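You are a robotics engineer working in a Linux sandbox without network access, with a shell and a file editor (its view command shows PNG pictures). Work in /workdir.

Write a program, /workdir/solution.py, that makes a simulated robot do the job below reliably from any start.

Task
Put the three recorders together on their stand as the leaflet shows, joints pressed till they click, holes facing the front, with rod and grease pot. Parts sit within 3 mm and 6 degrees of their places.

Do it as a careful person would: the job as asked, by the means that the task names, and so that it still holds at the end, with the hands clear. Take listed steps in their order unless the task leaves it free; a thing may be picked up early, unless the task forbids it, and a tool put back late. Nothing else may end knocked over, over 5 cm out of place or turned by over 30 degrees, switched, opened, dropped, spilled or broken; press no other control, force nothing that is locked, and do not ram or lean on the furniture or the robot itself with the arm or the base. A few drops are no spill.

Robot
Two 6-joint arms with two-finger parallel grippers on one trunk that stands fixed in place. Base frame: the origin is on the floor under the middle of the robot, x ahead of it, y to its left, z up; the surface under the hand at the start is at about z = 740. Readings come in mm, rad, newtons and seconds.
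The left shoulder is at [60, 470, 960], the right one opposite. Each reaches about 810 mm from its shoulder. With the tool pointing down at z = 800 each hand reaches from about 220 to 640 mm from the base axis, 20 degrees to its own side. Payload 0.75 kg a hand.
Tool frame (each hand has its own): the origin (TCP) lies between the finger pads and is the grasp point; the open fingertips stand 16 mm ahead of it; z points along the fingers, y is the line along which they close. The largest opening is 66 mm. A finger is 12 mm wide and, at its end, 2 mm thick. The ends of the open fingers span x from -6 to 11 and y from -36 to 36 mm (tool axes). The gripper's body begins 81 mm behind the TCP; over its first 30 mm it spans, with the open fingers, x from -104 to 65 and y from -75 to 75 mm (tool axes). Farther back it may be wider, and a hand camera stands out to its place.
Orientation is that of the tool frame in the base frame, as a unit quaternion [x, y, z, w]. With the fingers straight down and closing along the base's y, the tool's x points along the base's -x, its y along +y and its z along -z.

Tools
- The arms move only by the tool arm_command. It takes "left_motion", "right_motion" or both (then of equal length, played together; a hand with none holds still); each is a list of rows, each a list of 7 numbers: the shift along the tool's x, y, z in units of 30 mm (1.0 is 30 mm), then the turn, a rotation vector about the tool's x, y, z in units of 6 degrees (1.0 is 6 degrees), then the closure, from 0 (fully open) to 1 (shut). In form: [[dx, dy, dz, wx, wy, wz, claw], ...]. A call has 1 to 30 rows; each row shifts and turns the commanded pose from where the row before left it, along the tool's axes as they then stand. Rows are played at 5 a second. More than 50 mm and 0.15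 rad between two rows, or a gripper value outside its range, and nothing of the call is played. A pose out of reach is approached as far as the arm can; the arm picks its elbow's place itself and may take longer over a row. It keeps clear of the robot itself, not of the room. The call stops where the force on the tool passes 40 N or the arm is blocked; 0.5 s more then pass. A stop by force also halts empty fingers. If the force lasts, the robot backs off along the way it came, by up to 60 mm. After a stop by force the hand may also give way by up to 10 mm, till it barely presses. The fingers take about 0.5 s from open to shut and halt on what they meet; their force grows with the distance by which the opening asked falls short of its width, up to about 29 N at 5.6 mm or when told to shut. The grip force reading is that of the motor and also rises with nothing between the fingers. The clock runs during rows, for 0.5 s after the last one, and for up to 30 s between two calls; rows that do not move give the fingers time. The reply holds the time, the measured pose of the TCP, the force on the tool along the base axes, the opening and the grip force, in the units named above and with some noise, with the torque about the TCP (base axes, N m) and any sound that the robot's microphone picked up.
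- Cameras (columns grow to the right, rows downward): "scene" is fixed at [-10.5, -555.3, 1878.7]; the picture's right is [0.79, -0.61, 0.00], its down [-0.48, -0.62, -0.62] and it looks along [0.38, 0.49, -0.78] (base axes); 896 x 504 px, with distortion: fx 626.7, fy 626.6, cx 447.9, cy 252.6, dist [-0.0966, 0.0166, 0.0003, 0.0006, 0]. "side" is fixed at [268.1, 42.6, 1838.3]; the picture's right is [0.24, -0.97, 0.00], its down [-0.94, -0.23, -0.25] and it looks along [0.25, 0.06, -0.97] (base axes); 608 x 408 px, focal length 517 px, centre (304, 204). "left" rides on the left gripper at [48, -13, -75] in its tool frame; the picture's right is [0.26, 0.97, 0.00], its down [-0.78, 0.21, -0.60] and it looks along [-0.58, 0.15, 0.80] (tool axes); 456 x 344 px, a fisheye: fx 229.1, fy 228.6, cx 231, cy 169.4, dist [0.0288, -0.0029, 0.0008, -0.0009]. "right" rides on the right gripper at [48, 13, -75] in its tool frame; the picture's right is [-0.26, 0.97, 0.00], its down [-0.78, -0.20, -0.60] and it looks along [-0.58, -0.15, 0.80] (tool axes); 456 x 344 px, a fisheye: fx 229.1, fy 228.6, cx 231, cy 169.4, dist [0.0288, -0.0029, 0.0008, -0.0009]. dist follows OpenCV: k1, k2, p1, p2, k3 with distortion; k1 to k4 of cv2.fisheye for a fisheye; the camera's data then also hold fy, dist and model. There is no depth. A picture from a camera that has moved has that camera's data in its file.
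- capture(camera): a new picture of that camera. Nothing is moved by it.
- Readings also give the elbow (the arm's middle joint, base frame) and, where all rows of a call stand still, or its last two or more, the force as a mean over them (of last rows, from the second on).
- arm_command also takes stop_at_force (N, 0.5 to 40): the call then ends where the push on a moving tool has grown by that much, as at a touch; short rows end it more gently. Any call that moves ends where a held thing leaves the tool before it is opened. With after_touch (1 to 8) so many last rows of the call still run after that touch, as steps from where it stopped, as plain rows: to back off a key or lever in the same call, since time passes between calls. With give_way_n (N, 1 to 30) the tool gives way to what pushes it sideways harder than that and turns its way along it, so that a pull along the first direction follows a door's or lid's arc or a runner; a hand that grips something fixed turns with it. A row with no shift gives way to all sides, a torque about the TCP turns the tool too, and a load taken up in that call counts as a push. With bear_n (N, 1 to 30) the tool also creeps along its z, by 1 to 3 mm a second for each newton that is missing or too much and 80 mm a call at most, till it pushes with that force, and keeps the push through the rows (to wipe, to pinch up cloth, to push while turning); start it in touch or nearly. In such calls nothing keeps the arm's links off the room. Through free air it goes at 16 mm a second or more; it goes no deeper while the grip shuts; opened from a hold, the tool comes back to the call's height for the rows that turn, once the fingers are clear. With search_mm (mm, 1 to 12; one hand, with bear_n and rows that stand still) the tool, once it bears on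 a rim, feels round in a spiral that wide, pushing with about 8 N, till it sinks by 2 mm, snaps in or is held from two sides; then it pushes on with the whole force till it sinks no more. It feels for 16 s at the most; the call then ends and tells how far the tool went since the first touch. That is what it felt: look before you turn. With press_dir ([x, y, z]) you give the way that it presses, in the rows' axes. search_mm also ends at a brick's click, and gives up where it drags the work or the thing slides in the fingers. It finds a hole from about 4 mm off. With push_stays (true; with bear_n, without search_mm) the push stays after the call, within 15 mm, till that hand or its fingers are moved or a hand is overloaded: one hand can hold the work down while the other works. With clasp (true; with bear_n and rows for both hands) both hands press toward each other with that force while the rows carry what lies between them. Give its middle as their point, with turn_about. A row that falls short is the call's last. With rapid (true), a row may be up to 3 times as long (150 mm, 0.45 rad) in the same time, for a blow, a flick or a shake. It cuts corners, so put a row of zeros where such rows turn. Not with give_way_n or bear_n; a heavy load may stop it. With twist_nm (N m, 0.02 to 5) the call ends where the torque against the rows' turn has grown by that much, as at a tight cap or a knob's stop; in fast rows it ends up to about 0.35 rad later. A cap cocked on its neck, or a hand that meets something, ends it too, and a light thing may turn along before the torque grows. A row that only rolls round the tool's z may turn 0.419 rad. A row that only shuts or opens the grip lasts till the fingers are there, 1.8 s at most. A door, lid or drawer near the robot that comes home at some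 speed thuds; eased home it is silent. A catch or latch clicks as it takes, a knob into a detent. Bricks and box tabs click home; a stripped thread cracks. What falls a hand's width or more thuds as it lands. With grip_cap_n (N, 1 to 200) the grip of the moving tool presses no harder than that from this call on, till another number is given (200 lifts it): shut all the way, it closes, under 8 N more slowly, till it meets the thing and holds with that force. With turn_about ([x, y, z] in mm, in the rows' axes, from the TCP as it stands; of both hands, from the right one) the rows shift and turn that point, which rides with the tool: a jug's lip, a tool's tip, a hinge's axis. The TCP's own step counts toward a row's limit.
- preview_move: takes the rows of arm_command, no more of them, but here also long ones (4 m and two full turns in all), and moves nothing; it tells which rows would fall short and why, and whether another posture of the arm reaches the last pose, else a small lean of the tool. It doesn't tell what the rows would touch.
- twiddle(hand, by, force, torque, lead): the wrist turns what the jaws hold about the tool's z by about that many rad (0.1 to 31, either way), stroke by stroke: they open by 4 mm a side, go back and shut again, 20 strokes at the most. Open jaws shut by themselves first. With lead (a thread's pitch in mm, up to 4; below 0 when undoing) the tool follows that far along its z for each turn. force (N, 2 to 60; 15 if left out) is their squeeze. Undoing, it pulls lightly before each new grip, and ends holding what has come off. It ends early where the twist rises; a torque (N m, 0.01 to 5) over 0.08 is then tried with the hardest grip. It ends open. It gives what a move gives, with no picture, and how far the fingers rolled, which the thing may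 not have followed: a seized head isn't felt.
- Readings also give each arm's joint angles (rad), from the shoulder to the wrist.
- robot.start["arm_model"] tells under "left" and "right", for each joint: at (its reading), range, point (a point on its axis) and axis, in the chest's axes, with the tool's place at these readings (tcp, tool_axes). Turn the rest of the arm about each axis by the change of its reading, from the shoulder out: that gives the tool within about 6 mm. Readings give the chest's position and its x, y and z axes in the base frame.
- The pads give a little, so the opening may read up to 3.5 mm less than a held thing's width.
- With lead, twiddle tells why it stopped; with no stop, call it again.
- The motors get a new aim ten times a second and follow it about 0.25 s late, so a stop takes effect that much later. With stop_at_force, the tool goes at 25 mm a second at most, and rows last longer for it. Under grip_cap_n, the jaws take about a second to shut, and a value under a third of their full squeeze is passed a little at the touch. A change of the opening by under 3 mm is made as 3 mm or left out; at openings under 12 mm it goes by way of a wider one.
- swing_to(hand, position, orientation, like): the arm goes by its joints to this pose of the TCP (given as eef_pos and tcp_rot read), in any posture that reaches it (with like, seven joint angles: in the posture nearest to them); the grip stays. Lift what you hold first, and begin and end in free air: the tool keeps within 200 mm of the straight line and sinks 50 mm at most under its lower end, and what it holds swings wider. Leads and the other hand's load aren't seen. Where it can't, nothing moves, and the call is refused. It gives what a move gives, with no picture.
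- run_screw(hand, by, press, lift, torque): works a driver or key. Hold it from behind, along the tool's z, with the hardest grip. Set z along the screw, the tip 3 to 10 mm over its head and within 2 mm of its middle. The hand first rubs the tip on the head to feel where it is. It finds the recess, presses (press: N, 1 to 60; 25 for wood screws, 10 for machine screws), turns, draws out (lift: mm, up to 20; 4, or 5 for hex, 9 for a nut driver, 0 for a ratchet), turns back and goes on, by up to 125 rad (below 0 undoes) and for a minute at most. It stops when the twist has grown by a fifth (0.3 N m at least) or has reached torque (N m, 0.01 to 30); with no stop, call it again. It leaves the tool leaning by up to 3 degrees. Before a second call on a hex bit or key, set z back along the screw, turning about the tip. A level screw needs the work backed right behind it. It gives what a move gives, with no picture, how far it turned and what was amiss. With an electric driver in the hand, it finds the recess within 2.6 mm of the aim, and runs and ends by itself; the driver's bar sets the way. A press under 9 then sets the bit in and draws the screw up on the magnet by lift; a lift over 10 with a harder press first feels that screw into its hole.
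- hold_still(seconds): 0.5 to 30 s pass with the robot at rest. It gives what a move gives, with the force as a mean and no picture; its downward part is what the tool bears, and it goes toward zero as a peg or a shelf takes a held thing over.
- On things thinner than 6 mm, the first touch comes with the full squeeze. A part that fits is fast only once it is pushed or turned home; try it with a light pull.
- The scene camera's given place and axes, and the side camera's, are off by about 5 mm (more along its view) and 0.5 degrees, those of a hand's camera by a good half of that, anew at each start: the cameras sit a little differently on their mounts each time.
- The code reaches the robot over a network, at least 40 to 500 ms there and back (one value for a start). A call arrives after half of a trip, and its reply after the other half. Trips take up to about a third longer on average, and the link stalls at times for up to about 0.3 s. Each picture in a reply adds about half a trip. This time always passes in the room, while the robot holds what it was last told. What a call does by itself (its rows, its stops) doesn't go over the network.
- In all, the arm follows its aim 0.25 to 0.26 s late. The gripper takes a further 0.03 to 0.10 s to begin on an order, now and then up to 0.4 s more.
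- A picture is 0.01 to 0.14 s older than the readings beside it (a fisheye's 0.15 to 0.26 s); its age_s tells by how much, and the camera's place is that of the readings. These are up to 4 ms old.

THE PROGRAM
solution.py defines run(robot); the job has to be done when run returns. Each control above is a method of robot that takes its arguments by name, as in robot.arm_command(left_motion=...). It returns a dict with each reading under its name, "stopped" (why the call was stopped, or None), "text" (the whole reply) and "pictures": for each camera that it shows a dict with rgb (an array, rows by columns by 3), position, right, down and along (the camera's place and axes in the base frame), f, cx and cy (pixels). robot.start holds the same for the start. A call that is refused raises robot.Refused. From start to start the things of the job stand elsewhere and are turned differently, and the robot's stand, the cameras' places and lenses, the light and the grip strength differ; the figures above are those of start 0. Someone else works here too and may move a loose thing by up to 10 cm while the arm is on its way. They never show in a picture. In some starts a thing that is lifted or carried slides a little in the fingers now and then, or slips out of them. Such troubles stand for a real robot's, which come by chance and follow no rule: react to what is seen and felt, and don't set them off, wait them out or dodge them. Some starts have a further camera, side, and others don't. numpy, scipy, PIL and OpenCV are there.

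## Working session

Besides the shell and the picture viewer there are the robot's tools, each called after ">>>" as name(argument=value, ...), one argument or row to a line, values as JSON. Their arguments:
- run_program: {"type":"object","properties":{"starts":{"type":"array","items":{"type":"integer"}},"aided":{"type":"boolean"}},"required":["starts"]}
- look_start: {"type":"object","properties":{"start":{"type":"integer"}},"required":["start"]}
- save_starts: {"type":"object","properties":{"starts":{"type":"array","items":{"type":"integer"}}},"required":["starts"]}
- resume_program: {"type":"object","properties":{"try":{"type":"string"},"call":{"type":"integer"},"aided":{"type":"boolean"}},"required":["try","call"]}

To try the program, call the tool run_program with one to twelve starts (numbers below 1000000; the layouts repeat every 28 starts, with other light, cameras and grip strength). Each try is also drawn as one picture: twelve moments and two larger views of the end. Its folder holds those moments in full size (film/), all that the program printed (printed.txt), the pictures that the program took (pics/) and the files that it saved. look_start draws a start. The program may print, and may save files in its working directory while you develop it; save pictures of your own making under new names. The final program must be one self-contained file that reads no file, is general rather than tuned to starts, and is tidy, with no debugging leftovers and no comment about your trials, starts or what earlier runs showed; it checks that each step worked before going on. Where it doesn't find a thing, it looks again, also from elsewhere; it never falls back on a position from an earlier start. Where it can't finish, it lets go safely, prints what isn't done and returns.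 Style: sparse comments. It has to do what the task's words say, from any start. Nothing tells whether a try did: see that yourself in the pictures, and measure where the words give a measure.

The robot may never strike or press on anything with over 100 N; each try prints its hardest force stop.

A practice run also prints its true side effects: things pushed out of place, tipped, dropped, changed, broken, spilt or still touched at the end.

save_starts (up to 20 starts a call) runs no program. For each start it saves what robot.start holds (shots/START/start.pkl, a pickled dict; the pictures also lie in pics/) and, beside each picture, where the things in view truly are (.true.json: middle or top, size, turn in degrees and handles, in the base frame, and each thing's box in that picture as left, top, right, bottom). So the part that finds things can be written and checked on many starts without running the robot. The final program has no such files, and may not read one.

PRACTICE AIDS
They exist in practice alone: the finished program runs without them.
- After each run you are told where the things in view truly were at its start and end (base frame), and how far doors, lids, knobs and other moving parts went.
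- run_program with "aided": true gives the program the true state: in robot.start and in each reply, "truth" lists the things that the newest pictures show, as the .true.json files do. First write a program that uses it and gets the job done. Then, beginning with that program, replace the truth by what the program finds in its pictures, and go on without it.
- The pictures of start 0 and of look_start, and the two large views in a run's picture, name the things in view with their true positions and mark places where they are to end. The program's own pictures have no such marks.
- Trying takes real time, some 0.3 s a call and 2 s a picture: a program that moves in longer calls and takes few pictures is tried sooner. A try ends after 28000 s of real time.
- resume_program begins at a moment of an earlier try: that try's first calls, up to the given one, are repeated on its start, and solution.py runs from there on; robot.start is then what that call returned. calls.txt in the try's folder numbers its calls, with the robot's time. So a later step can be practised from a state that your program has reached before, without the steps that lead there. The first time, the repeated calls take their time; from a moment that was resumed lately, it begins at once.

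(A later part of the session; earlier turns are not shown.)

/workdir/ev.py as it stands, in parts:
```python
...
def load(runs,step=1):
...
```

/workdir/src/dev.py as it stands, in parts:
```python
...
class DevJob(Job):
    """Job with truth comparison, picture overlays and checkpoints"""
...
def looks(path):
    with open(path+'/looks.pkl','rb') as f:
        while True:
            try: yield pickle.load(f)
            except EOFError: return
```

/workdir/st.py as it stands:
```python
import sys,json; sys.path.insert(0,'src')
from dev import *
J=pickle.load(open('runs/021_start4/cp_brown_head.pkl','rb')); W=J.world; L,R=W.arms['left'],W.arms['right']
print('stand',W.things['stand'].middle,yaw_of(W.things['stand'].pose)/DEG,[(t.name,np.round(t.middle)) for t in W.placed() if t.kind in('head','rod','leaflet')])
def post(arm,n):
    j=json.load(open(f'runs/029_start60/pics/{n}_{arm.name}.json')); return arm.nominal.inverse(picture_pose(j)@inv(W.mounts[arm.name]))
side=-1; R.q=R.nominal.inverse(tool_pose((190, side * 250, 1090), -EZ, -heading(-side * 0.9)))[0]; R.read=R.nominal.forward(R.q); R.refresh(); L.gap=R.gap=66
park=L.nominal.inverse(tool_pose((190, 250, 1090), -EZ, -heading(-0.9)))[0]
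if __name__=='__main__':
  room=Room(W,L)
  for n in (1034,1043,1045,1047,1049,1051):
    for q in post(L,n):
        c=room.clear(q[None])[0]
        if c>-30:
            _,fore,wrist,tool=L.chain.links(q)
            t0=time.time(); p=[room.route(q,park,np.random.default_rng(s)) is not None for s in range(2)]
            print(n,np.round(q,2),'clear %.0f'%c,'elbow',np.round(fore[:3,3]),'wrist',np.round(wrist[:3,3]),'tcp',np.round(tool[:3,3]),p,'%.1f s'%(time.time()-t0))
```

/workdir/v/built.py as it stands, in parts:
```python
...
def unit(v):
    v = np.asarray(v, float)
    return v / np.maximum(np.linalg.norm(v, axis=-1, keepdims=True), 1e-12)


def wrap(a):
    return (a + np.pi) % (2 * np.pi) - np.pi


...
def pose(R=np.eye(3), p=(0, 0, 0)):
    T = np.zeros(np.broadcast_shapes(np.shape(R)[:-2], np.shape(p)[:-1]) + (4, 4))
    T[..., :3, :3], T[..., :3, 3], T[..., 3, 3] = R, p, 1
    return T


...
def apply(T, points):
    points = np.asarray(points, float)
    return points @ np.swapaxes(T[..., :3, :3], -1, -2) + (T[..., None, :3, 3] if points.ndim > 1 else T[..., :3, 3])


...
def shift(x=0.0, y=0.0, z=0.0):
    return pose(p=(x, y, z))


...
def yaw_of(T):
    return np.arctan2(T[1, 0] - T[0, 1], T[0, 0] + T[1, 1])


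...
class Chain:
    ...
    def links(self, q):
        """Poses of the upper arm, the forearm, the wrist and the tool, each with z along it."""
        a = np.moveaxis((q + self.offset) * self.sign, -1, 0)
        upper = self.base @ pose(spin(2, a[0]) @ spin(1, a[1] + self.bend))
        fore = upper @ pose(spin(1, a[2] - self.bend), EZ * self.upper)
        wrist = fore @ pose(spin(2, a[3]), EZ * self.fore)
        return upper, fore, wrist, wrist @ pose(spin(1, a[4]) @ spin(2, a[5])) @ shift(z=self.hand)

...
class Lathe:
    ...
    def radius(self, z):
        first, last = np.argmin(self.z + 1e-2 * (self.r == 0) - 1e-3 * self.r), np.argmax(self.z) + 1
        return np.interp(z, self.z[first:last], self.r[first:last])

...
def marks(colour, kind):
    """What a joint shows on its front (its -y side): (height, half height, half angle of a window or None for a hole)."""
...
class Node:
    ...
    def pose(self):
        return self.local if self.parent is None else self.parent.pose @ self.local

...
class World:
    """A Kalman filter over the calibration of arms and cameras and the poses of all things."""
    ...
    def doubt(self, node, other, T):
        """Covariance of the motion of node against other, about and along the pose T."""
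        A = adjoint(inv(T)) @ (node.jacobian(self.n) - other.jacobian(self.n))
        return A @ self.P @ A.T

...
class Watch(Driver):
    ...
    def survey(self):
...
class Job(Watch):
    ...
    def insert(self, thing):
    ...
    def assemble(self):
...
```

```bash
cd /workdir; export OMP_NUM_THREADS=1 OPENBLAS_NUM_THREADS=1; ls runs/030_start60/*.pkl; ls runs/029_start60/pics | grep png | sort -n | tail -14; sed 's#021_start4#030_start60#' st.py > st2.py; python3 st2.py; ls -la --time-style=full-iso runs/029_start60/pics | sort -k7 | tail -8; ls -la --time-style=full-iso runs/029_start60/
```

```text
runs/030_start60/cp_black_foot.pkl
runs/030_start60/cp_black_head.pkl
runs/030_start60/cp_black_middle.pkl
runs/030_start60/cp_brown_foot.pkl
runs/030_start60/cp_brown_head.pkl
runs/030_start60/cp_brown_middle.pkl
runs/030_start60/cp_cream_foot.pkl
runs/030_start60/cp_cream_head.pkl
runs/030_start60/cp_cream_middle.pkl
runs/030_start60/cp_pot.pkl
runs/030_start60/cp_rod.pkl
runs/030_start60/cp_survey.pkl
runs/030_start60/log.pkl
runs/030_start60/looks.pkl
989_right.png
994_left.png
996_left.png
1006_right.png
1007_left.png
1012_left.png
1016_right.png
1019_right.png
1034_left.png
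1043_left.png
1045_left.png
1047_left.png
1049_left.png
1051_left.png
stand [528.97 215.62 782.88] 13.455385206413931 [('leaflet', array([803., 240., 873.])), ('rod', array([619., 267., 876.])), ('brown head', array([ 445.,  194., 1148.])), ('cream head', array([ 514.,  211., 1028.])), ('black head', array([575., 226., 963.]))]
1034 [ 1.05 -0.06  2.13 -1.79  1.12 -1.13] clear 23 elbow [  74.  427. 1264.] wrist [ 201.  197. 1118.] tcp [ 400.  196. 1114.] [True, True] 0.5 s
1034 [ 1.05 -0.06  2.13  1.36 -1.12  2.01] clear 24 elbow [  74.  427. 1264.] wrist [ 201.  197. 1118.] tcp [ 400.  195. 1114.] [True, True] 0.5 s
1043 [ 0.74  1.06  0.58 -0.64  1.56 -2.43] clear 14 elbow [ 266.  265. 1054.] wrist [ 484.   61. 1032.] tcp [563. 158. 876.] [True, True] 0.4 s
1043 [ 0.74  1.06  0.58  2.5  -1.56  0.71] clear 14 elbow [ 266.  265. 1054.] wrist [ 484.   61. 1032.] tcp [564. 157. 876.] [True, True] 0.5 s
1045 [ 0.78  1.05  0.53 -0.67  1.64 -2.38] clear 21 elbow [ 257.  257. 1056.] wrist [ 467.   43. 1051.] tcp [547. 146. 899.] [True, True] 0.4 s
1045 [ 0.78  1.05  0.53  2.47 -1.64  0.76] clear 22 elbow [ 257.  257. 1056.] wrist [ 467.   43. 1051.] tcp [547. 145. 899.] [True, True] 0.1 s
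1047 [ 0.73  1.03  0.69 -0.84  1.36 -1.49] clear 13 elbow [ 265.  270. 1065.] wrist [ 483.   69. 1021.] tcp [601. 165. 891.] [True, True] 0.4 s
1047 [ 0.73  1.03  0.69  2.3  -1.36  1.66] clear 13 elbow [ 265.  270. 1065.] wrist [ 483.   69. 1021.] tcp [602. 164. 891.] [True, True] 0.5 s
1049 [ 0.81  1.07  0.61 -1.2   1.47 -1.73] clear 28 elbow [ 251.  250. 1053.] wrist [ 454.   31. 1020.] tcp [600. 150. 953.] [True, True] 0.5 s
1049 [ 0.81  1.07  0.61  1.94 -1.47  1.41] clear 29 elbow [ 251.  250. 1053.] wrist [ 454.   31. 1020.] tcp [600. 149. 953.] [True, True] 0.1 s
1051 [ 0.76  1.    0.46 -0.7   1.57 -2.27] clear 24 elbow [ 257.  264. 1071.] wrist [ 469.   55. 1103.] tcp [574. 139. 955.] [True, True] 0.8 s
1051 [ 0.76  1.    0.46  2.45 -1.57  0.87] clear 24 elbow [ 257.  264. 1071.] wrist [ 469.   55. 1103.] tcp [575. 139. 955.] [True, True] 0.1 s
-rw-r--r-- 1 agent agent    277 1970-01-01 00:00:00.000000000 +0000 989_right.json
-rw-r--r-- 1 agent agent 224314 1970-01-01 00:00:00.000000000 +0000 989_right.png
-rw-r--r-- 1 agent agent    271 1970-01-01 00:00:00.000000000 +0000 994_left.json
-rw-r--r-- 1 agent agent 249083 1970-01-01 00:00:00.000000000 +0000 994_left.png
-rw-r--r-- 1 agent agent    272 1970-01-01 00:00:00.000000000 +0000 996_left.json
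-rw-r--r-- 1 agent agent 249058 1970-01-01 00:00:00.000000000 +0000 996_left.png
drwxr-xr-x 4 agent agent   4096 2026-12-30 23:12:00.689568387 +0000 ..
drwxr-xr-x 2 agent agent  20480 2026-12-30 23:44:52.113664779 +0000 .
total 220
drwxr-xr-x  4 agent agent   4096 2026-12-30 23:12:00.689568387 +0000 .
drwxr-xr-x 61 agent agent   4096 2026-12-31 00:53:06.325824225 +0000 ..
drwxr-xr-x  2 agent agent  61440 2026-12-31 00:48:04.565811498 +0000 .link
drwxr-xr-x  2 agent agent  20480 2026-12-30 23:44:52.113664779 +0000 pics
-rw-r--r--  1 agent agent   3403 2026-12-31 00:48:04.445811493 +0000 printed.txt
-rw-r--r--  1 agent agent 123603 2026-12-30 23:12:00.326816138 +0000 solution.py
```

```bash
cd /workdir; export OMP_NUM_THREADS=1 OPENBLAS_NUM_THREADS=1; python3 - <<'E'
import sys; sys.path.insert(0,'src')
from dev import *
J=pickle.load(open('runs/030_start60/cp_brown_head.pkl','rb')); W=J.world; L=W.arms['left']
c=L.nominal
print(c.bend,c.upper,c.fore,c.hand,c.limits, L.chain.offset/DEG)
for q2 in (0,0.1,0.15,0.2,0.25,0.3,0.35,0.42,0.5,0.6):
    _,f,w,t=c.links(np.array([0.7,1,q2,0,1,0.])); print(q2,np.linalg.norm(w[:3,3]-c.base[:3,3]))
E
grep -h "SHORT\|travel\|STOPPED" runs/*/dev.txt | cut -c1-220 | sort | uniq -c | sort -rn | head -30
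```

```text
0.195733684564486 305.879992807637 300.06554284022684 199.7153474322893 [[-3.05  3.05]
 [-1.82  1.22]
 [ 0.03  3.11]
 [-3.05  3.05]
 [-1.83  2.2 ]
 [-3.05  3.05]] [ 0.74  0.25 -0.05 -1.85  0.12  5.59]
0 603.0462700947706
0.1 605.2515504391213
0.15 605.7871349584493
0.2 605.944157139603
0.25 605.7225188216935
0.3 605.1223585597673
0.35 604.1440515384794
0.42 602.1403445506168
0.5 598.9475452694842
0.6 593.6099687622946
      5     travel right off the planned way
      2     travel left off the planned way
      1     travel left out of reach
      1     SHORT ["left hand out of reach, approached as far as the arm can: row 5 (row 5: the arm can't take that pose from this posture; short by 7.0 mm and 0.105 rad)"]
```

```bash
cd /workdir; cat dl.sh; awk '/== checkpoint pot/,/== checkpoint black middle/' runs/030_start60/dev.txt | grep -v "END\|creep" | cut -c1-230
```

```text
#!/bin/bash
# dl.sh RUN [pattern to drop]
grep -v '^ *#[0-9]* [a-z]* *$' /workdir/runs/$1*/dev.txt | sed 's/np.float[0-9]*//g; s/^ *//' | cut -c1-175 | grep -v "^END\|^hint" | grep -v "${2:-zzzz}"
    == checkpoint pot call 295 clock 568.5 cpu 72 [stand [-8.3 -6.3 -0. ] tilt 0.1/0 yaw 13.5/14.0] [pot [-0.5  0.8  0.2] tilt 0.1/0 yaw 58.8/25.0]
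    face black foot stand ('0.59', 'left')
    marks black foot px 121/129 at 0 like 0.61 odds 0.93
    #299 left 
    face black foot stand ('0.89', 'left')
    marks black foot px 179/193 at 0 like 0.72 odds 1.00
    #301 left 
    face black foot stand ('0.68', 'left')
    marks black foot px 175/199 at 2 like 0.66 odds 1.00
    #303 left 
    askew black [0.15] 0.0 [np.float64(0.9)]
    ways l inf l 44.0 r inf r inf l inf r inf
    recheck stand -0.13
    recheck brown middle 0.07
    #306 left stand:78/0.0 brown middle:67/0.0
    recheck brown middle 0.05
    #309 left brown middle:66/0.0
    took black middle left h 49 tilt -30 gap 14.4 of 17.0
    recheck stand -0.15
    #314 left stand:53/0.0 leaflet:27/0.0 black middle:80/0.9 [black middle [ 0.3  0.4 -0.5] tilt 89.7/90 yaw -120.3/-121.0]
    regrasp black middle direct inf over inf
    #316 left black middle:85/0.9 [black middle [ 0.1 -0.2  0.6] tilt 81.4/83 yaw -147.6/-145.0]
    #321 right black middle:97/0.9 [black middle [-0.4  0.4  0.2] tilt 82.4/83 yaw -147.1/-145.0]
    #324 right black middle:105/0.8 [black middle [-0.5  0.4 -0.3] tilt 82.6/83 yaw -147.1/-145.0]
    took black middle right h 98 tilt 0 gap 14.6 of 18.4
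    #331 left black middle:80/0.9 [black middle [-0.1 -0.4 -0.2] tilt 82.4/83 yaw -146.9/-145.0]
    #332 right black middle:94/0.7 [black middle [-0.6 -0.1 -0.6] tilt 82.3/83 yaw -146.6/-145.0]
    regrasp black middle direct inf over 1.0
    #337 right black middle:96/0.9 [black middle [-0.4  0.7 -0.2] tilt 81.6/82 yaw -46.0/-78.0]
    #342 left black middle:57/0.9 [black middle [-0.1  0.2 -0.6] tilt 81.9/82 yaw -46.4/-78.0]
    #345 left black middle:55/0.9 [black middle [-0.3  0.4  0.1] tilt 82.0/82 yaw -46.5/-78.0]
    took black middle left h 49 tilt 0 gap 12.7 of 17.0
    #352 right black middle:102/0.8 [black middle [ 0.3  0.1 -0.1] tilt 81.4/82 yaw -46.1/-77.0]
    #353 left black middle:80/0.8 [black middle [ 0.5 -0.1 -0. ] tilt 81.3/82 yaw -45.9/-77.0]
    #356 left black foot:24/0.2 black middle:100/0.9 [black middle [ 0.9 -0.1 -0.9] tilt 1.6/0 yaw 13.6/14.0]
    face black middle held
    show black middle 0.71 [ 11. -17.]
    #361 left black middle:62/0.6 [black middle [ 0.1 -0.9 -0.1] tilt 62.8/63 yaw -23.5/-46.0]
    marks black middle px 441/603 at -2 like 0.45 odds 0.85
    #362 right black middle:45/1.0 [black middle [-0.4  0.7  0. ] tilt 62.8/63 yaw -24.3/-46.0]
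    face black middle held ('0.97', 'right')
    marks black middle px 302/336 at -6 like 0.75 odds 1.00
    #364 right black middle:24/0.9 [black middle [0.3 0.9 0.1] tilt 62.6/63 yaw -29.4/-46.0]
    #369 left black middle:103/0.9 [black middle [ 0.5  0.5 -1.4] tilt 0.3/1 yaw 8.6/14.0]
    doubt [0.54 1.01] roll 1.3
    #372 right black middle:63/1.0 [black middle [ 1.   0.5 -0.8] tilt 0.7/1 yaw 13.7/19.0]
    doubt [0.45 0.53] roll 1.3
    #374 right black middle:41/0.9 [black middle [ 0.5  0.6 -1. ] tilt 0.6/1 yaw 13.7/19.0]
    doubt [0.35 0.5 ] roll 1.3
    #376 right black middle:53/1.0 [black middle [ 0.6  0.5 -1.2] tilt 0.4/1 yaw 13.7/19.0]
    doubt [0.3  0.49] roll 1.3
    entered 8.4 of 10.7 [ 0.72 -0.65] [-3.0, 1.2, 4.9]
    heard snap
    pressed 5 ['snap'] 12.67 0.0
    #393 left 
    == checkpoint black middle call 393 clock 738.1 cpu 90 [stand [-8.2 -6.4 -0.1] tilt 0.1/0 yaw 13.5/14.0] [black foot [-0.1  0.6 -0.5] tilt 0.3/0 yaw 13.7/13.0] [black middle [ 0.4  0.4 -1.5] tilt 0.5/0 yaw 14.1/20.0]
```

```bash
cd /workdir; awk '/== checkpoint rod/,0' runs/030_start60/dev.txt | grep  "askew\|swivel\|turned\|checkpoint\|marks black\|face black\|MISS" | cut -c1-230; cat rolls.py; sed -n '/def match_marks/,$p' src/f_find.py
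```

```text
    == checkpoint rod call 624 clock 1156.9 cpu 123 [stand [-8.  -6.5 -0.1] tilt 0.1/0 yaw 13.5/14.0] [rod [ 0.3 -0.3  0.4] tilt 0.9/2 yaw 48.7/42.0]
    face black middle stand ('0.30', 'left')
    marks black middle px 375/452 at 8 like 0.66 odds 0.99
    face black foot stand ('0.12', 'left')
    askew black [6.95 7.87] 0.0 [np.float64(2.5), np.float64(1.0)]
    face black head held ('0.23', 'right')
    marks black head px 775/825 at -4 like 0.86 odds 1.00
    == checkpoint black head call 715 clock 1333.0 cpu 137 [stand [-7.7 -6.5 -0.1] tilt 0.1/0 yaw 13.5/14.0] [black foot [-0.3  0.7 -0.6] tilt 0.3/0 yaw 20.4/13.0] [black middle [ 0.2  0.7 -0.3] tilt 0.6/0 yaw 21.3/20.0] [black he
    askew cream [0.19 1.01] 0.0 [np.float64(1.4), np.float64(1.0)]
    == checkpoint cream head call 805 clock 1493.4 cpu 148 [stand [-8.4 -6.5 -0.1] tilt 0.1/0 yaw 13.4/14.0] [cream foot [-0.7  0.4 -0.4] tilt 0.2/0 yaw 14.2/13.0] [cream middle [-0.6  0.3 -1. ] tilt 0.1/0 yaw 15.0/14.0] [cream he
    askew brown [-0.71  0.55] 0.0 [np.float64(1.6), np.float64(0.9)]
    == checkpoint brown head call 893 clock 1644.8 cpu 163 [stand [-8.  -6.4 -0.1] tilt 0.1/0 yaw 13.5/14.0] [brown foot [-0.6  0.5  0.5] tilt 0.3/0 yaw 12.6/13.0] [brown middle [-0.3  0.1 -0. ] tilt 0.2/0 yaw 13.9/14.0] [brown he
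    face black middle stand ('0.31', 'left')
    marks black middle px 213/284 at -2 like 0.69 odds 0.99
    face black foot stand ('0.27', 'left')
    face black head stand ('0.27', 'left')
    marks black head px 504/594 at 4 like 0.90 odds 1.00
    face black head stand ('0.33', 'left')
    marks black head px 625/708 at 0 like 0.92 odds 1.00
    face black head stand ('0.22', 'left')
    marks black head px 485/560 at 0 like 0.90 odds 1.00
    askew black [5.69 6.65 8.35] 0.0 [np.float64(2.6), np.float64(1.1), np.float64(1.0)]
    swivel black middle by -7.0 cost 0.4
    turned -6.8
    face black middle stand ('0.40', 'left')
    MISS black middle 1
    marks black middle px 273/304 at 2 like 0.30 odds 0.95
    face black middle stand ('0.34', 'left')
    marks black middle px 257/268 at 0 like 0.58 odds 1.00
    face black middle stand ('0.32', 'left')
    MISS black middle 2
    marks black middle px 278/286 at 2 like 0.44 odds 0.23
    face black foot stand ('0.31', 'left')
    face black head stand ('0.35', 'left')
    marks black head px 687/810 at -4 like 0.89 odds 1.00
    face black head stand ('0.49', 'left')
    marks black head px 608/656 at 0 like 0.91 odds 1.00
    face black head stand ('0.38', 'left')
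    marks black head px 644/694 at -2 like 0.89 odds 1.00
    askew black [-0.76  0.14  1.83] 0.0 [np.float64(2.9), np.float64(1.7), np.float64(1.0)]
    askew cream [-0.63  0.83  1.42] 0.0 [np.float64(1.3), np.float64(1.0), np.float64(1.0)]
    askew brown [-1.01  0.53  0.19] 0.0 [np.float64(1.1), np.float64(0.8), np.float64(0.9)]
    face black middle stand ('0.37', 'left')
    marks black middle px 214/234 at 0 like 0.67 odds 1.00
    face black foot stand ('0.24', 'left')
    face black head stand ('0.44', 'left')
    marks black head px 521/521 at 2 like 0.86 odds 1.00
    face black head stand ('0.45', 'left')
    marks black head px 603/642 at 0 like 0.92 odds 1.00
    face black head stand ('0.42', 'left')
    marks black head px 672/762 at 0 like 0.90 odds 1.00
    askew black [-0.3   0.6   2.18] 0.0 [np.float64(2.5), np.float64(1.0), np.float64(1.0)]
    askew cream [-0.89  0.71  1.28] 0.0 [np.float64(1.0), np.float64(0.7), np.float64(0.9)]
    askew brown [-1.29  0.3  -0.61] 0.0 [np.float64(1.1), np.float64(0.7), np.float64(0.7)]
from unw import *
import glob
class Th: pass
def run(runs,kinds):
  for r in [r for r in runs if os.path.exists(r+'/looks.pkl')]:
    for L in looks(r):
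      if L['camera'] not in HANDS: continue
      for n in L['seen']:
        if n.split()[-1] not in kinds: continue
        t=Node(n,SH[n]); t.local=L['poses'][n]; tr=L['truth'].get(n)
        if tr is None: continue
        if abs(t.local[2,2])>0.98: t.local=t.local@turn(2,tr['yaw']*DEG-yaw_of(t.local))
        elif n in L['held']: continue
        v=View(L['camera'],L['picture']); t0=time.time()
        like,px=match_marks(v,L['C'],scene_of(L),t)
        if px.max()>0: yield r,L,t,like,px,time.time()-t0
if __name__=='__main__':
  res={}
  for r,L,t,like,px,dt in run(sum([sorted(glob.glob('runs/'+a+'*')) for a in sys.argv[2:]],[]),sys.argv[1].split(',')):
    near=abs(ROLLS)<7*DEG; far=(abs(ROLLS)>14*DEG)&(px>0)
    e=apply(inv(t.pose),L['C'][:3,3])
    k=np.flatnonzero(near)[like[near].argmax()]; a,b,c=like[k-1:k+2]
    err=(ROLLS[k]/DEG+(a-c)/(a-2*b+c-1e-9)) if px[k-1:k+2].min()>0 else np.nan
    res.setdefault(t.name,[]).append('%s#%d az%4.0f px%4.0f true %.2f err %4.1f | px%4.0f other %.2f'%(r[5:].replace('_start',':'),L['n'],np.degrees(np.arctan2(e[0],-e[1])),px[90],b,err,px.max(),like[far].max() if far.any() else 0))
  for n,l in sorted(res.items()):
    print(n); print('\n'.join('   '.join(l[i:i+2]) for i in range(0,min(len(l),int(30)),2)))
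def match_marks(view, C, scene, thing):
    """For each of ROLLS: how well the picture matches the marks turned by that much, and on how many pixels."""
    T, eye = thing.pose, C[:3, 3]
    x, y, eye_z = apply(inv(T), eye)
    ahead = int(round(np.arctan2(x, -y) / (2 * DEG))) + np.arange(-36, 37)
    likeness, pixels = np.zeros((2, len(ROLLS)))
    for z, half, angle in marks(thing.colour, thing.kind):
        r, distance = thing.solids[0].radius(z), np.linalg.norm((x, y, eye_z - z))
        pixel, squash = distance / view.lens.f[0], np.hypot(x, y) / distance
        if half < (2.0 if thing.colour == "black" else 1.1) * pixel or squash < 0.4:
            continue
        v = np.linspace(-1, 1, 21) * (1.6 * half + pixel if angle is None else 1.6 * half)
        wide = int(np.ceil((v[-1] / r if angle is None else angle + 10 * DEG) / (2 * DEG)))
        u = np.arange(-wide, wide + 1) * 2 * DEG
        blur = 1.15 * pixel / r / (2 * DEG), 1.15 * pixel / squash / (v[1] - v[0])
        templates = mark_templates(thing.colour, half, angle, *np.meshgrid(u * (r if angle is None else 1), v), blur)
        best, area = np.full((2, len(ahead) - 2 * wide), -1.0)
        for lift in (0, -0.6, 0.6) if angle is None else (0, -0.9, 0.9, -1.8, 1.8):
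            heights = (z + lift + v)[:, None, None]
            points = apply(T, heading(ahead * 2 * DEG - np.pi / 2) * thing.solids[0].radius(heights) + heights * EZ)
            at = view.project(C, points)
            if not lift:
                rows, vital = (slice(0, 21, 2), np.ones(len(u))) if angle is None else (slice(4, 17, 2), np.abs(u) < angle + DEG)
                sight = (points - eye)[rows].reshape(-1, 3)
                shown = (cast(scene, eye, unit(sight))[0] > np.linalg.norm(sight, axis=1) - 2).reshape(-1, len(ahead))
                shown = np.convolve(~(shown.all(0) & view.inside(at, 2).all(0)), vital, "valid") == 0
                area = shown * np.cos(np.linspace(-1, 1, len(shown)) * (len(shown) - 1) * DEG) * squash * np.ptp(u) * r * np.ptp(v) / pixel ** 2
            strip = sample(view.rgb, at)
            best = np.maximum(best, correlate(shades(strip), shades(templates)))
            if angle is not None:
                best = np.maximum(best, 0.92 * correlate(warmth(strip), warmth(templates)))
        columns = (ahead[wide:-wide] + 90) % 180
        likeness[columns] += best * area
        pixels[columns] += area
    return likeness / np.maximum(pixels, 1), pixels
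```

```bash
cd /workdir; export OMP_NUM_THREADS=1 OPENBLAS_NUM_THREADS=1; cat stub.py; cat ed.py; cat > rp.py <<'E'
"""Replay a dev run's log and list the roll readings."""
import sys; sys.path.insert(0,'/workdir/src')
from dev import *
import dev,h_motion,i_plan
run='/workdir/runs/'+sys.argv[1]
D=pickle.load(open(run+'/log.pkl','rb')); LK={L['n']:L for L in looks(run)}
class Refused(Exception): pass
class Replay:
    Refused=Refused
    def __init__(s): s.start=D['start']; s.k=0
    def __getattr__(s,name):
        def f(**kw):
            n,k,r=D['log'][s.k]; s.k+=1
            if n!=name or name=='capture' and k!=kw: raise RuntimeError('diverged at %d'%s.k)
            r=dict(r)
            if name=='capture': r['pictures']={kw['camera']:LK[s.k]['picture']}; r['truth']=list(LK[s.k]['truth'].values())
            return r
        return f
os.makedirs('/tmp/rp',exist_ok=True); os.chdir('/tmp/rp'); os.system('rm -f *')
R=Replay(); orig=World.learn_roll
def spy(W,thing,camera,roll,noise,*a):
    zs=[z for z,_,_ in marks(thing.colour,thing.kind)]; x,y,_=apply(inv(thing.pose),camera.pose[:3,3]); ac=unit(np.array([-y,x]))
    s=[np.sqrt(ac@W.doubt(thing,camera,thing.pose@shift(z=z))[:2,:2]@ac) for z in (min(zs),np.mean(zs),max(zs))]
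    tr=LK[R.k]['truth'].get(thing.name); err=np.nan
    if tr and thing.pose[2,2]>0.98: err=wrap(yaw_of(thing.pose)+roll-tr['yaw']*DEG)/DEG
    print('#%d %s %s az %.0f roll %.1f err %.1f noise %.1f lat %s r %.1f'%(R.k,thing.name,'held' if thing.parent in W.arms.values() else '',np.arctan2(x,-y)/DEG,roll/DEG,err,noise/DEG,np.round(s,2),thing.solids[0].radius(np.mean(zs))),flush=True)
    return orig(W,thing,camera,roll,noise,*a)
World.learn_roll=spy
DevJob.checkpoint=lambda s,t: print('==',t)
J=DevJob(R)
try: J.survey(); J.assemble()
except RuntimeError as e: print(e)
E
timeout 550 python3 rp.py 030_start60 > v/rp60.txt 2>&1; cat v/rp60.txt
```

```text
import sys; sys.path.insert(0,'/workdir/src')
from dev import *
def run(robot):
    full(robot)
def sub(f,a,b,n=1):
    p='/workdir/src/'+f+'.py'; s=open(p).read(); assert s.count(a)>=1,(f,a); assert n==0 or s.count(a)==n,(f,a,s.count(a)); open(p,'w').write(s.replace(a,b))
#6 brown head  az -4 roll 1.0 err nan noise 1.3 lat [0.21 0.21 0.21] r 15.5
#6 cream head  az -31 roll -2.1 err nan noise 2.5 lat [0.24 0.24 0.24] r 11.8
#6 black head  az -19 roll -0.2 err nan noise 2.3 lat [0.23 0.23 0.23] r 9.9
#9 brown middle  az -0 roll -2.4 err nan noise 1.4 lat [0.25 0.29 0.41] r 13.7
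#9 cream middle  az -11 roll -1.9 err nan noise 1.7 lat [0.26 0.29 0.38] r 10.4
#11 brown middle  az 35 roll -1.1 err nan noise 1.3 lat [0.21 0.22 0.29] r 13.7
#11 cream middle  az 26 roll 0.5 err nan noise 1.3 lat [0.21 0.22 0.28] r 10.4
#15 cream head  az 39 roll 3.9 err nan noise 3.5 lat [0.27 0.27 0.27] r 11.8
#17 brown middle  az 42 roll 3.9 err nan noise 1.3 lat [0.22 0.22 0.29] r 13.7
#17 cream middle  az 34 roll 4.0 err nan noise 1.7 lat [0.22 0.22 0.27] r 10.4
#19 cream head  az -12 roll -0.8 err nan noise 2.9 lat [0.25 0.25 0.25] r 11.8
#24 brown head  az -17 roll -1.0 err nan noise 1.3 lat [0.17 0.17 0.17] r 15.5
#24 black head  az -36 roll -1.6 err nan noise 2.5 lat [0.18 0.18 0.18] r 9.9
#32 cream head  az -3 roll 0.1 err nan noise 2.3 lat [0.18 0.18 0.18] r 11.8
#32 black head  az 18 roll 1.1 err nan noise 3.0 lat [0.21 0.21 0.21] r 9.9
#35 brown middle  az 31 roll -0.2 err nan noise 1.1 lat [0.16 0.16 0.22] r 13.7
#35 cream middle  az 21 roll -0.3 err nan noise 1.2 lat [0.16 0.15 0.19] r 10.4
#45 cream middle  az 38 roll 0.6 err nan noise 1.6 lat [0.21 0.2  0.23] r 10.4
#63 brown middle  az 51 roll 5.9 err nan noise 1.5 lat [0.21 0.19 0.2 ] r 13.7
#63 cream middle  az 41 roll 3.0 err nan noise 1.7 lat [0.18 0.16 0.17] r 10.4
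#75 cream middle  az 31 roll -0.4 err nan noise 1.4 lat [0.18 0.16 0.16] r 10.4
#77 cream middle  az 33 roll -3.4 err nan noise 1.5 lat [0.17 0.14 0.15] r 10.4
#82 cream middle  az 29 roll -0.1 err nan noise 1.3 lat [0.17 0.15 0.15] r 10.4
#91 cream middle  az 12 roll -0.6 err nan noise 1.4 lat [0.17 0.16 0.19] r 10.4
#128 black foot  az -4 roll 0.0 err -0.3 noise 1.2 lat [0.14 0.14 0.14] r 10.9
#130 black foot  az -15 roll 0.2 err -0.1 noise 1.2 lat [0.13 0.13 0.13] r 10.9
#149 black foot  az -24 roll -0.3 err 0.0 noise 1.2 lat [0.15 0.15 0.15] r 10.9
== black foot
#151 black head  az 32 roll 1.6 err nan noise 2.9 lat [0.19 0.19 0.19] r 9.9
#158 cream foot  az -1 roll 0.0 err -1.6 noise 1.2 lat [0.14 0.14 0.14] r 13.1
#173 cream head  az 26 roll 0.0 err nan noise 2.4 lat [0.17 0.17 0.17] r 11.8
#175 cream foot held az -20 roll 1.6 err 0.8 noise 1.6 lat [0.22 0.22 0.22] r 13.1
#179 cream foot held az -13 roll -1.1 err -0.5 noise 1.6 lat [0.21 0.21 0.21] r 13.1
#184 brown middle  az 8 roll -6.2 err nan noise 1.2 lat [0.19 0.21 0.25] r 13.7
#196 cream head  az 28 roll 0.2 err nan noise 2.4 lat [0.16 0.16 0.16] r 11.8
== cream foot
#198 brown middle  az 46 roll 1.3 err nan noise 1.7 lat [0.2  0.21 0.25] r 13.7
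#198 cream middle  az 42 roll 2.5 err nan noise 1.6 lat [0.18 0.18 0.2 ] r 10.4
#206 brown foot  az -5 roll 0.0 err -0.5 noise 1.1 lat [0.15 0.15 0.15] r 17.2
#232 brown middle  az 18 roll -2.8 err nan noise 1.7 lat [0.2  0.23 0.28] r 13.7
#232 cream middle  az 2 roll -1.4 err nan noise 1.5 lat [0.18 0.2  0.23] r 10.4
#235 brown middle  az 18 roll -1.0 err nan noise 1.5 lat [0.16 0.18 0.23] r 13.7
#235 cream middle  az 2 roll -1.4 err nan noise 1.5 lat [0.15 0.15 0.18] r 10.4
#240 brown middle  az 18 roll -1.8 err nan noise 1.5 lat [0.18 0.19 0.24] r 13.7
#240 cream middle  az 2 roll -1.4 err nan noise 1.5 lat [0.17 0.18 0.2 ] r 10.4
#242 brown middle  az -23 roll -3.4 err nan noise 1.8 lat [0.22 0.24 0.28] r 13.7
#242 cream middle  az -32 roll -6.6 err nan noise 1.7 lat [0.24 0.25 0.28] r 10.4
#259 brown middle  az -26 roll -4.2 err nan noise 2.3 lat [0.22 0.25 0.3 ] r 13.7
#259 cream middle  az -30 roll -0.8 err nan noise 2.2 lat [0.25 0.26 0.29] r 10.4
== brown foot
#279 brown middle  az 8 roll 0.5 err nan noise 1.1 lat [0.16 0.17 0.21] r 13.7
#283 brown foot  az -38 roll 2.7 err 3.3 noise 1.4 lat [0.17 0.17 0.17] r 17.2
#285 brown foot  az -31 roll -1.4 err 1.8 noise 1.5 lat [0.15 0.15 0.15] r 17.2
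#285 cream foot  az -44 roll 0.5 err 1.9 noise 2.3 lat [0.16 0.16 0.16] r 13.1
== pot
#301 black foot  az -22 roll 0.0 err 0.1 noise 1.3 lat [0.12 0.12 0.12] r 10.9
#303 black foot  az -26 roll 1.3 err 1.3 noise 1.3 lat [0.12 0.12 0.12] r 10.9
#306 cream middle  az -43 roll 1.9 err nan noise 1.5 lat [0.17 0.17 0.19] r 10.4
#306 black middle  az 11 roll 0.9 err nan noise 1.2 lat [0.17 0.17 0.2 ] r 8.7
#309 cream middle  az -46 roll -1.7 err nan noise 1.5 lat [0.15 0.14 0.17] r 10.4
#309 black middle  az 12 roll 3.0 err nan noise 1.2 lat [0.13 0.13 0.15] r 8.7
#314 brown middle  az -25 roll -1.8 err nan noise 0.9 lat [0.14 0.14 0.18] r 13.7
#314 cream middle  az -41 roll 2.7 err nan noise 1.2 lat [0.16 0.15 0.17] r 10.4
#314 black middle held az 20 roll -1.1 err nan noise 1.5 lat [0.14 0.17 0.22] r 8.7
#316 brown middle  az 3 roll 0.7 err nan noise 1.4 lat [0.17 0.16 0.19] r 13.7
#316 cream middle  az -11 roll 3.8 err nan noise 1.3 lat [0.16 0.15 0.16] r 10.4
#316 black middle held az 21 roll -0.4 err nan noise 1.5 lat [0.15 0.17 0.23] r 8.7
#321 cream middle  az 48 roll 3.3 err nan noise 1.2 lat [0.16 0.15 0.16] r 10.4
#324 brown foot  az -16 roll 4.3 err 6.9 noise 2.2 lat [0.27 0.27 0.27] r 17.2
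#324 brown middle  az 53 roll 5.8 err nan noise 1.3 lat [0.14 0.12 0.15] r 13.7
#324 cream middle  az 43 roll 5.5 err nan noise 1.2 lat [0.14 0.13 0.14] r 10.4
#331 brown middle  az -6 roll -6.1 err nan noise 1.1 lat [0.17 0.16 0.18] r 13.7
#331 cream middle  az -21 roll -7.2 err nan noise 1.8 lat [0.16 0.16 0.18] r 10.4
#332 brown middle  az 47 roll 1.7 err nan noise 1.2 lat [0.15 0.13 0.15] r 13.7
#352 brown middle  az 33 roll 3.5 err nan noise 1.5 lat [0.2  0.22 0.26] r 13.7
#364 black middle held az 19 roll -5.3 err nan noise 1.1 lat [0.29 0.23 0.19] r 8.7
#372 cream foot  az -47 roll -0.1 err 1.6 noise 2.4 lat [0.15 0.15 0.15] r 13.1
#374 cream foot  az -34 roll -0.7 err 1.0 noise 2.3 lat [0.14 0.14 0.14] r 13.1
#376 brown foot  az -32 roll -1.1 err 2.2 noise 1.7 lat [0.15 0.15 0.15] r 17.2
#376 cream foot  az -43 roll 0.3 err 1.8 noise 2.6 lat [0.14 0.14 0.14] r 13.1
== black middle
#398 cream foot  az -21 roll 0.2 err 1.8 noise 1.1 lat [0.15 0.15 0.15] r 13.1
#402 brown middle  az 37 roll -0.5 err nan noise 1.0 lat [0.14 0.14 0.17] r 13.7
#402 cream middle  az 19 roll 1.7 err nan noise 1.0 lat [0.16 0.17 0.21] r 10.4
#405 brown middle  az 40 roll -4.6 err nan noise 1.0 lat [0.12 0.12 0.15] r 13.7
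#405 cream middle  az 21 roll -2.0 err nan noise 1.0 lat [0.13 0.13 0.16] r 10.4
#410 brown middle  az 41 roll 5.8 err nan noise 0.9 lat [0.14 0.13 0.16] r 13.7
#410 cream middle held az 24 roll 2.4 err nan noise 0.9 lat [0.14 0.14 0.18] r 10.4
#413 cream middle held az 22 roll -0.5 err nan noise 0.9 lat [0.17 0.23 0.33] r 10.4
#418 brown middle  az 17 roll -1.5 err nan noise 1.7 lat [0.2  0.2  0.23] r 13.7
#420 brown middle  az 22 roll 0.2 err nan noise 1.5 lat [0.17 0.17 0.19] r 13.7
#426 cream middle held az 19 roll -4.2 err nan noise 1.2 lat [0.23 0.3  0.44] r 10.4
#427 brown middle  az 27 roll -0.5 err nan noise 1.5 lat [0.2  0.2  0.21] r 13.7
#434 cream middle held az -14 roll 1.4 err -0.8 noise 1.2 lat [0.23 0.19 0.2 ] r 10.4
#439 cream middle held az -49 roll 2.5 err 1.1 noise 2.4 lat [0.18 0.16 0.18] r 10.4
== cream middle
#467 brown foot  az -15 roll -2.8 err 0.3 noise 1.1 lat [0.15 0.15 0.15] r 17.2
#474 brown middle  az -5 roll -4.6 err nan noise 0.9 lat [0.17 0.18 0.25] r 13.7
#477 brown middle  az -6 roll 1.2 err nan noise 0.9 lat [0.14 0.14 0.19] r 13.7
#484 brown middle held az -10 roll 1.2 err nan noise 0.8 lat [0.14 0.15 0.21] r 13.7
#500 brown middle held az -8 roll 0.5 err nan noise 0.9 lat [0.18 0.18 0.25] r 13.7
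#501 brown foot  az -39 roll 1.8 err 2.2 noise 1.8 lat [0.15 0.15 0.15] r 17.2
#530 brown middle held az 3 roll 2.0 err nan noise 0.9 lat [0.18 0.16 0.2 ] r 13.7
== brown middle
#584 cream head  az 12 roll -0.2 err nan noise 4.0 lat [0.25 0.25 0.25] r 11.8
#587 cream head  az 16 roll -0.8 err nan noise 4.0 lat [0.23 0.23 0.23] r 11.8
#595 cream head  az 25 roll 0.1 err nan noise 4.1 lat [0.29 0.29 0.29] r 11.8
#604 brown middle  az -3 roll 0.2 err 0.1 noise 1.1 lat [0.16 0.19 0.27] r 13.7
#604 cream foot  az -23 roll -0.2 err 0.8 noise 2.1 lat [0.15 0.15 0.15] r 13.1
#604 cream middle  az -23 roll 0.5 err 0.5 noise 1.1 lat [0.15 0.17 0.22] r 10.4
#607 brown middle  az -9 roll 2.4 err 2.5 noise 1.7 lat [0.18 0.23 0.32] r 13.7
#607 cream foot  az -29 roll -0.3 err 0.6 noise 1.9 lat [0.14 0.14 0.14] r 13.1
#607 cream middle  az -30 roll 1.5 err 1.9 noise 1.2 lat [0.14 0.16 0.21] r 10.4
#609 cream foot  az -21 roll 0.2 err 1.2 noise 2.1 lat [0.15 0.15 0.15] r 13.1
#611 brown middle  az 14 roll -1.8 err -1.1 noise 1.3 lat [0.15 0.19 0.27] r 13.7
#611 cream foot  az -6 roll -0.6 err 0.5 noise 2.4 lat [0.13 0.13 0.13] r 13.1
#611 cream middle  az -7 roll -0.7 err 0.4 noise 1.2 lat [0.12 0.14 0.18] r 10.4
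== rod
#628 cream middle  az -1 roll -0.1 err 0.8 noise 0.9 lat [0.13 0.13 0.15] r 10.4
#628 black middle  az -27 roll 7.5 err 1.5 noise 1.0 lat [0.13 0.13 0.14] r 8.7
#633 cream head  az -23 roll 0.2 err nan noise 1.7 lat [0.15 0.15 0.15] r 11.8
#633 black head  az 8 roll -0.2 err nan noise 1.4 lat [0.17 0.17 0.17] r 9.9
#636 cream head  az -26 roll -0.4 err nan noise 1.7 lat [0.13 0.13 0.13] r 11.8
#636 black head  az 8 roll 1.2 err nan noise 1.3 lat [0.13 0.13 0.13] r 9.9
#640 cream head  az -24 roll 0.2 err nan noise 1.6 lat [0.14 0.14 0.14] r 11.8
#640 black head held az 12 roll 1.5 err nan noise 1.3 lat [0.14 0.14 0.14] r 9.9
#645 black head held az 11 roll 1.2 err nan noise 1.6 lat [0.15 0.15 0.15] r 9.9
#661 black head held az 6 roll 0.2 err nan noise 1.4 lat [0.24 0.24 0.24] r 9.9
#692 brown foot  az -7 roll -2.6 err -1.6 noise 2.1 lat [0.18 0.18 0.18] r 17.2
#692 brown middle  az -7 roll -0.5 err -0.5 noise 1.2 lat [0.18 0.21 0.26] r 13.7
#692 black head held az 17 roll -4.2 err nan noise 1.5 lat [0.29 0.29 0.29] r 9.9
#701 brown middle  az -29 roll 2.0 err 1.9 noise 1.2 lat [0.14 0.17 0.22] r 13.7
#701 cream middle  az -47 roll -0.5 err 0.3 noise 1.3 lat [0.13 0.13 0.16] r 10.4
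== black head
#720 cream middle  az -14 roll -0.3 err 0.4 noise 1.0 lat [0.16 0.15 0.17] r 10.4
#724 cream head  az 8 roll 0.0 err nan noise 1.2 lat [0.16 0.16 0.16] r 11.8
#726 cream head  az 9 roll 0.4 err nan noise 1.2 lat [0.12 0.12 0.12] r 11.8
#734 cream head held az 13 roll 1.8 err nan noise 1.2 lat [0.14 0.14 0.14] r 11.8
#739 cream head held az 12 roll -0.1 err nan noise 1.2 lat [0.14 0.14 0.14] r 11.8
#752 cream head held az 5 roll -1.4 err nan noise 1.1 lat [0.22 0.22 0.22] r 11.8
#760 brown middle  az -27 roll -2.2 err -1.9 noise 1.2 lat [0.21 0.18 0.2 ] r 13.7
#772 brown middle  az -24 roll 0.2 err 0.1 noise 1.3 lat [0.21 0.18 0.19] r 13.7
#783 cream head held az -18 roll 1.2 err 0.0 noise 1.4 lat [0.21 0.21 0.21] r 11.8
#788 brown middle  az -27 roll 1.5 err 1.4 noise 0.9 lat [0.19 0.19 0.22] r 13.7
#788 cream middle  az -46 roll 1.9 err 2.3 noise 1.6 lat [0.22 0.21 0.21] r 10.4
== cream head
#809 brown middle  az 4 roll -0.8 err -0.0 noise 0.9 lat [0.21 0.18 0.18] r 13.7
#812 brown head  az 7 roll -0.1 err nan noise 1.0 lat [0.16 0.16 0.16] r 15.5
#814 brown head  az 7 roll 0.5 err nan noise 1.0 lat [0.12 0.12 0.12] r 15.5
#821 brown head held az 10 roll 0.9 err nan noise 1.2 lat [0.13 0.13 0.13] r 15.5
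#827 brown head held az 10 roll 0.0 err nan noise 1.7 lat [0.14 0.14 0.14] r 15.5
#842 brown head held az 7 roll 1.0 err nan noise 1.0 lat [0.19 0.19 0.19] r 15.5
#846 brown foot  az -13 roll -0.2 err -0.5 noise 2.2 lat [0.2 0.2 0.2] r 17.2
#868 brown head held az -10 roll -1.5 err 0.5 noise 1.1 lat [0.16 0.16 0.16] r 15.5
#873 brown head held az -33 roll -1.2 err -0.7 noise 2.0 lat [0.16 0.16 0.16] r 15.5
#876 brown head held az -27 roll -1.3 err -0.9 noise 1.8 lat [0.16 0.16 0.16] r 15.5
#876 cream middle  az -43 roll -2.8 err -1.7 noise 1.9 lat [0.2  0.18 0.19] r 10.4
== brown head
#898 brown foot  az 44 roll -1.3 err -1.8 noise 1.7 lat [0.18 0.18 0.18] r 17.2
#898 cream foot  az 18 roll -0.4 err -0.7 noise 2.0 lat [0.15 0.15 0.15] r 13.1
#898 black middle  az -21 roll -1.5 err 0.5 noise 1.2 lat [0.17 0.17 0.18] r 8.7
#902 cream middle  az 2 roll 1.5 err 0.8 noise 1.1 lat [0.14 0.13 0.14] r 10.4
#902 black head  az -29 roll 3.3 err 0.6 noise 1.9 lat [0.14 0.14 0.14] r 9.9
#904 brown middle  az 37 roll -0.8 err -1.6 noise 1.2 lat [0.17 0.19 0.24] r 13.7
#904 cream foot  az 9 roll -0.6 err -0.4 noise 2.6 lat [0.13 0.13 0.13] r 13.1
#904 cream middle  az 8 roll 0.2 err 0.4 noise 1.0 lat [0.12 0.12 0.14] r 10.4
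#904 black head  az -28 roll 0.4 err -0.0 noise 1.9 lat [0.15 0.15 0.15] r 9.9
#908 cream head  az 2 roll 1.3 err -0.1 noise 1.1 lat [0.14 0.14 0.14] r 11.8
#908 black head  az -31 roll 0.5 err 0.2 noise 2.0 lat [0.13 0.13 0.13] r 9.9
#932 brown foot  az 42 roll -0.6 err -2.2 noise 1.7 lat [0.14 0.14 0.14] r 17.2
#932 cream foot  az 13 roll -1.8 err -1.6 noise 2.0 lat [0.11 0.11 0.11] r 13.1
#932 cream middle  az 12 roll -0.7 err -0.4 noise 1.1 lat [0.11 0.12 0.15] r 10.4
#934 brown foot  az 43 roll 1.1 err -0.7 noise 1.8 lat [0.13 0.13 0.13] r 17.2
#934 cream foot  az 16 roll -1.9 err -2.1 noise 2.2 lat [0.11 0.11 0.11] r 13.1
#934 cream middle  az 15 roll -0.2 err -0.2 noise 0.9 lat [0.1  0.11 0.13] r 10.4
#936 black head  az -35 roll -5.0 err 0.1 noise 2.1 lat [0.14 0.14 0.14] r 9.9
#938 black head  az -23 roll 0.7 err 1.0 noise 1.7 lat [0.12 0.12 0.12] r 9.9
#941 black head  az -25 roll -1.3 err -0.7 noise 1.7 lat [0.13 0.13 0.13] r 9.9
#943 brown middle  az 22 roll 0.6 err -0.6 noise 1.1 lat [0.22 0.18 0.18] r 13.7
#943 brown head  az 22 roll 2.4 err 1.7 noise 2.0 lat [0.2 0.2 0.2] r 15.5
#943 cream middle  az -6 roll 2.7 err 0.4 noise 1.3 lat [0.17 0.15 0.15] r 10.4
#943 cream head  az -10 roll -0.3 err -0.3 noise 1.3 lat [0.14 0.14 0.14] r 11.8
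#943 black head  az -33 roll -2.4 err -2.2 noise 2.1 lat [0.11 0.11 0.11] r 9.9
#949 cream middle  az -32 roll 1.4 err 1.5 noise 1.8 lat [0.16 0.16 0.17] r 10.4
#951 brown middle  az -19 roll -3.2 err 0.1 noise 0.9 lat [0.14 0.13 0.15] r 13.7
#951 cream middle  az -42 roll 0.6 err 1.1 noise 1.5 lat [0.17 0.14 0.15] r 10.4
#953 brown head  az -8 roll -1.5 err 0.2 noise 1.0 lat [0.15 0.15 0.15] r 15.5
#959 cream foot  az 5 roll -1.3 err -1.2 noise 1.8 lat [0.13 0.13 0.13] r 13.1
#959 cream middle  az 4 roll -0.8 err -0.3 noise 1.0 lat [0.12 0.13 0.15] r 10.4
#959 black middle  az -24 roll 0.3 err 2.0 noise 1.2 lat [0.12 0.12 0.13] r 8.7
#963 cream head  az 7 roll -0.1 err -0.4 noise 1.1 lat [0.14 0.14 0.14] r 11.8
#967 brown middle  az 39 roll -2.7 err -2.8 noise 1.9 lat [0.16 0.19 0.25] r 13.7
#967 cream middle  az 11 roll -0.3 err -0.1 noise 1.4 lat [0.12 0.13 0.15] r 10.4
#967 black head  az -21 roll -0.2 err 0.6 noise 1.6 lat [0.12 0.12 0.12] r 9.9
#969 cream foot  az 4 roll -0.2 err -0.7 noise 2.4 lat [0.11 0.11 0.11] r 13.1
#969 cream middle  az 3 roll -0.3 err -0.2 noise 2.1 lat [0.11 0.12 0.15] r 10.4
#969 black head  az -27 roll -0.8 err -0.0 noise 1.8 lat [0.11 0.11 0.11] r 9.9
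#971 cream middle  az -6 roll -0.2 err 0.0 noise 1.0 lat [0.15 0.15 0.16] r 10.4
#973 cream middle  az -20 roll 0.1 err 0.1 noise 1.3 lat [0.12 0.11 0.12] r 10.4
#973 cream head  az -21 roll -0.1 err -0.4 noise 1.4 lat [0.12 0.12 0.12] r 11.8
#977 brown middle  az -11 roll 1.2 err 0.3 noise 0.9 lat [0.13 0.14 0.16] r 13.7
#979 brown head  az -1 roll -2.1 err -1.0 noise 0.9 lat [0.14 0.14 0.14] r 15.5
```

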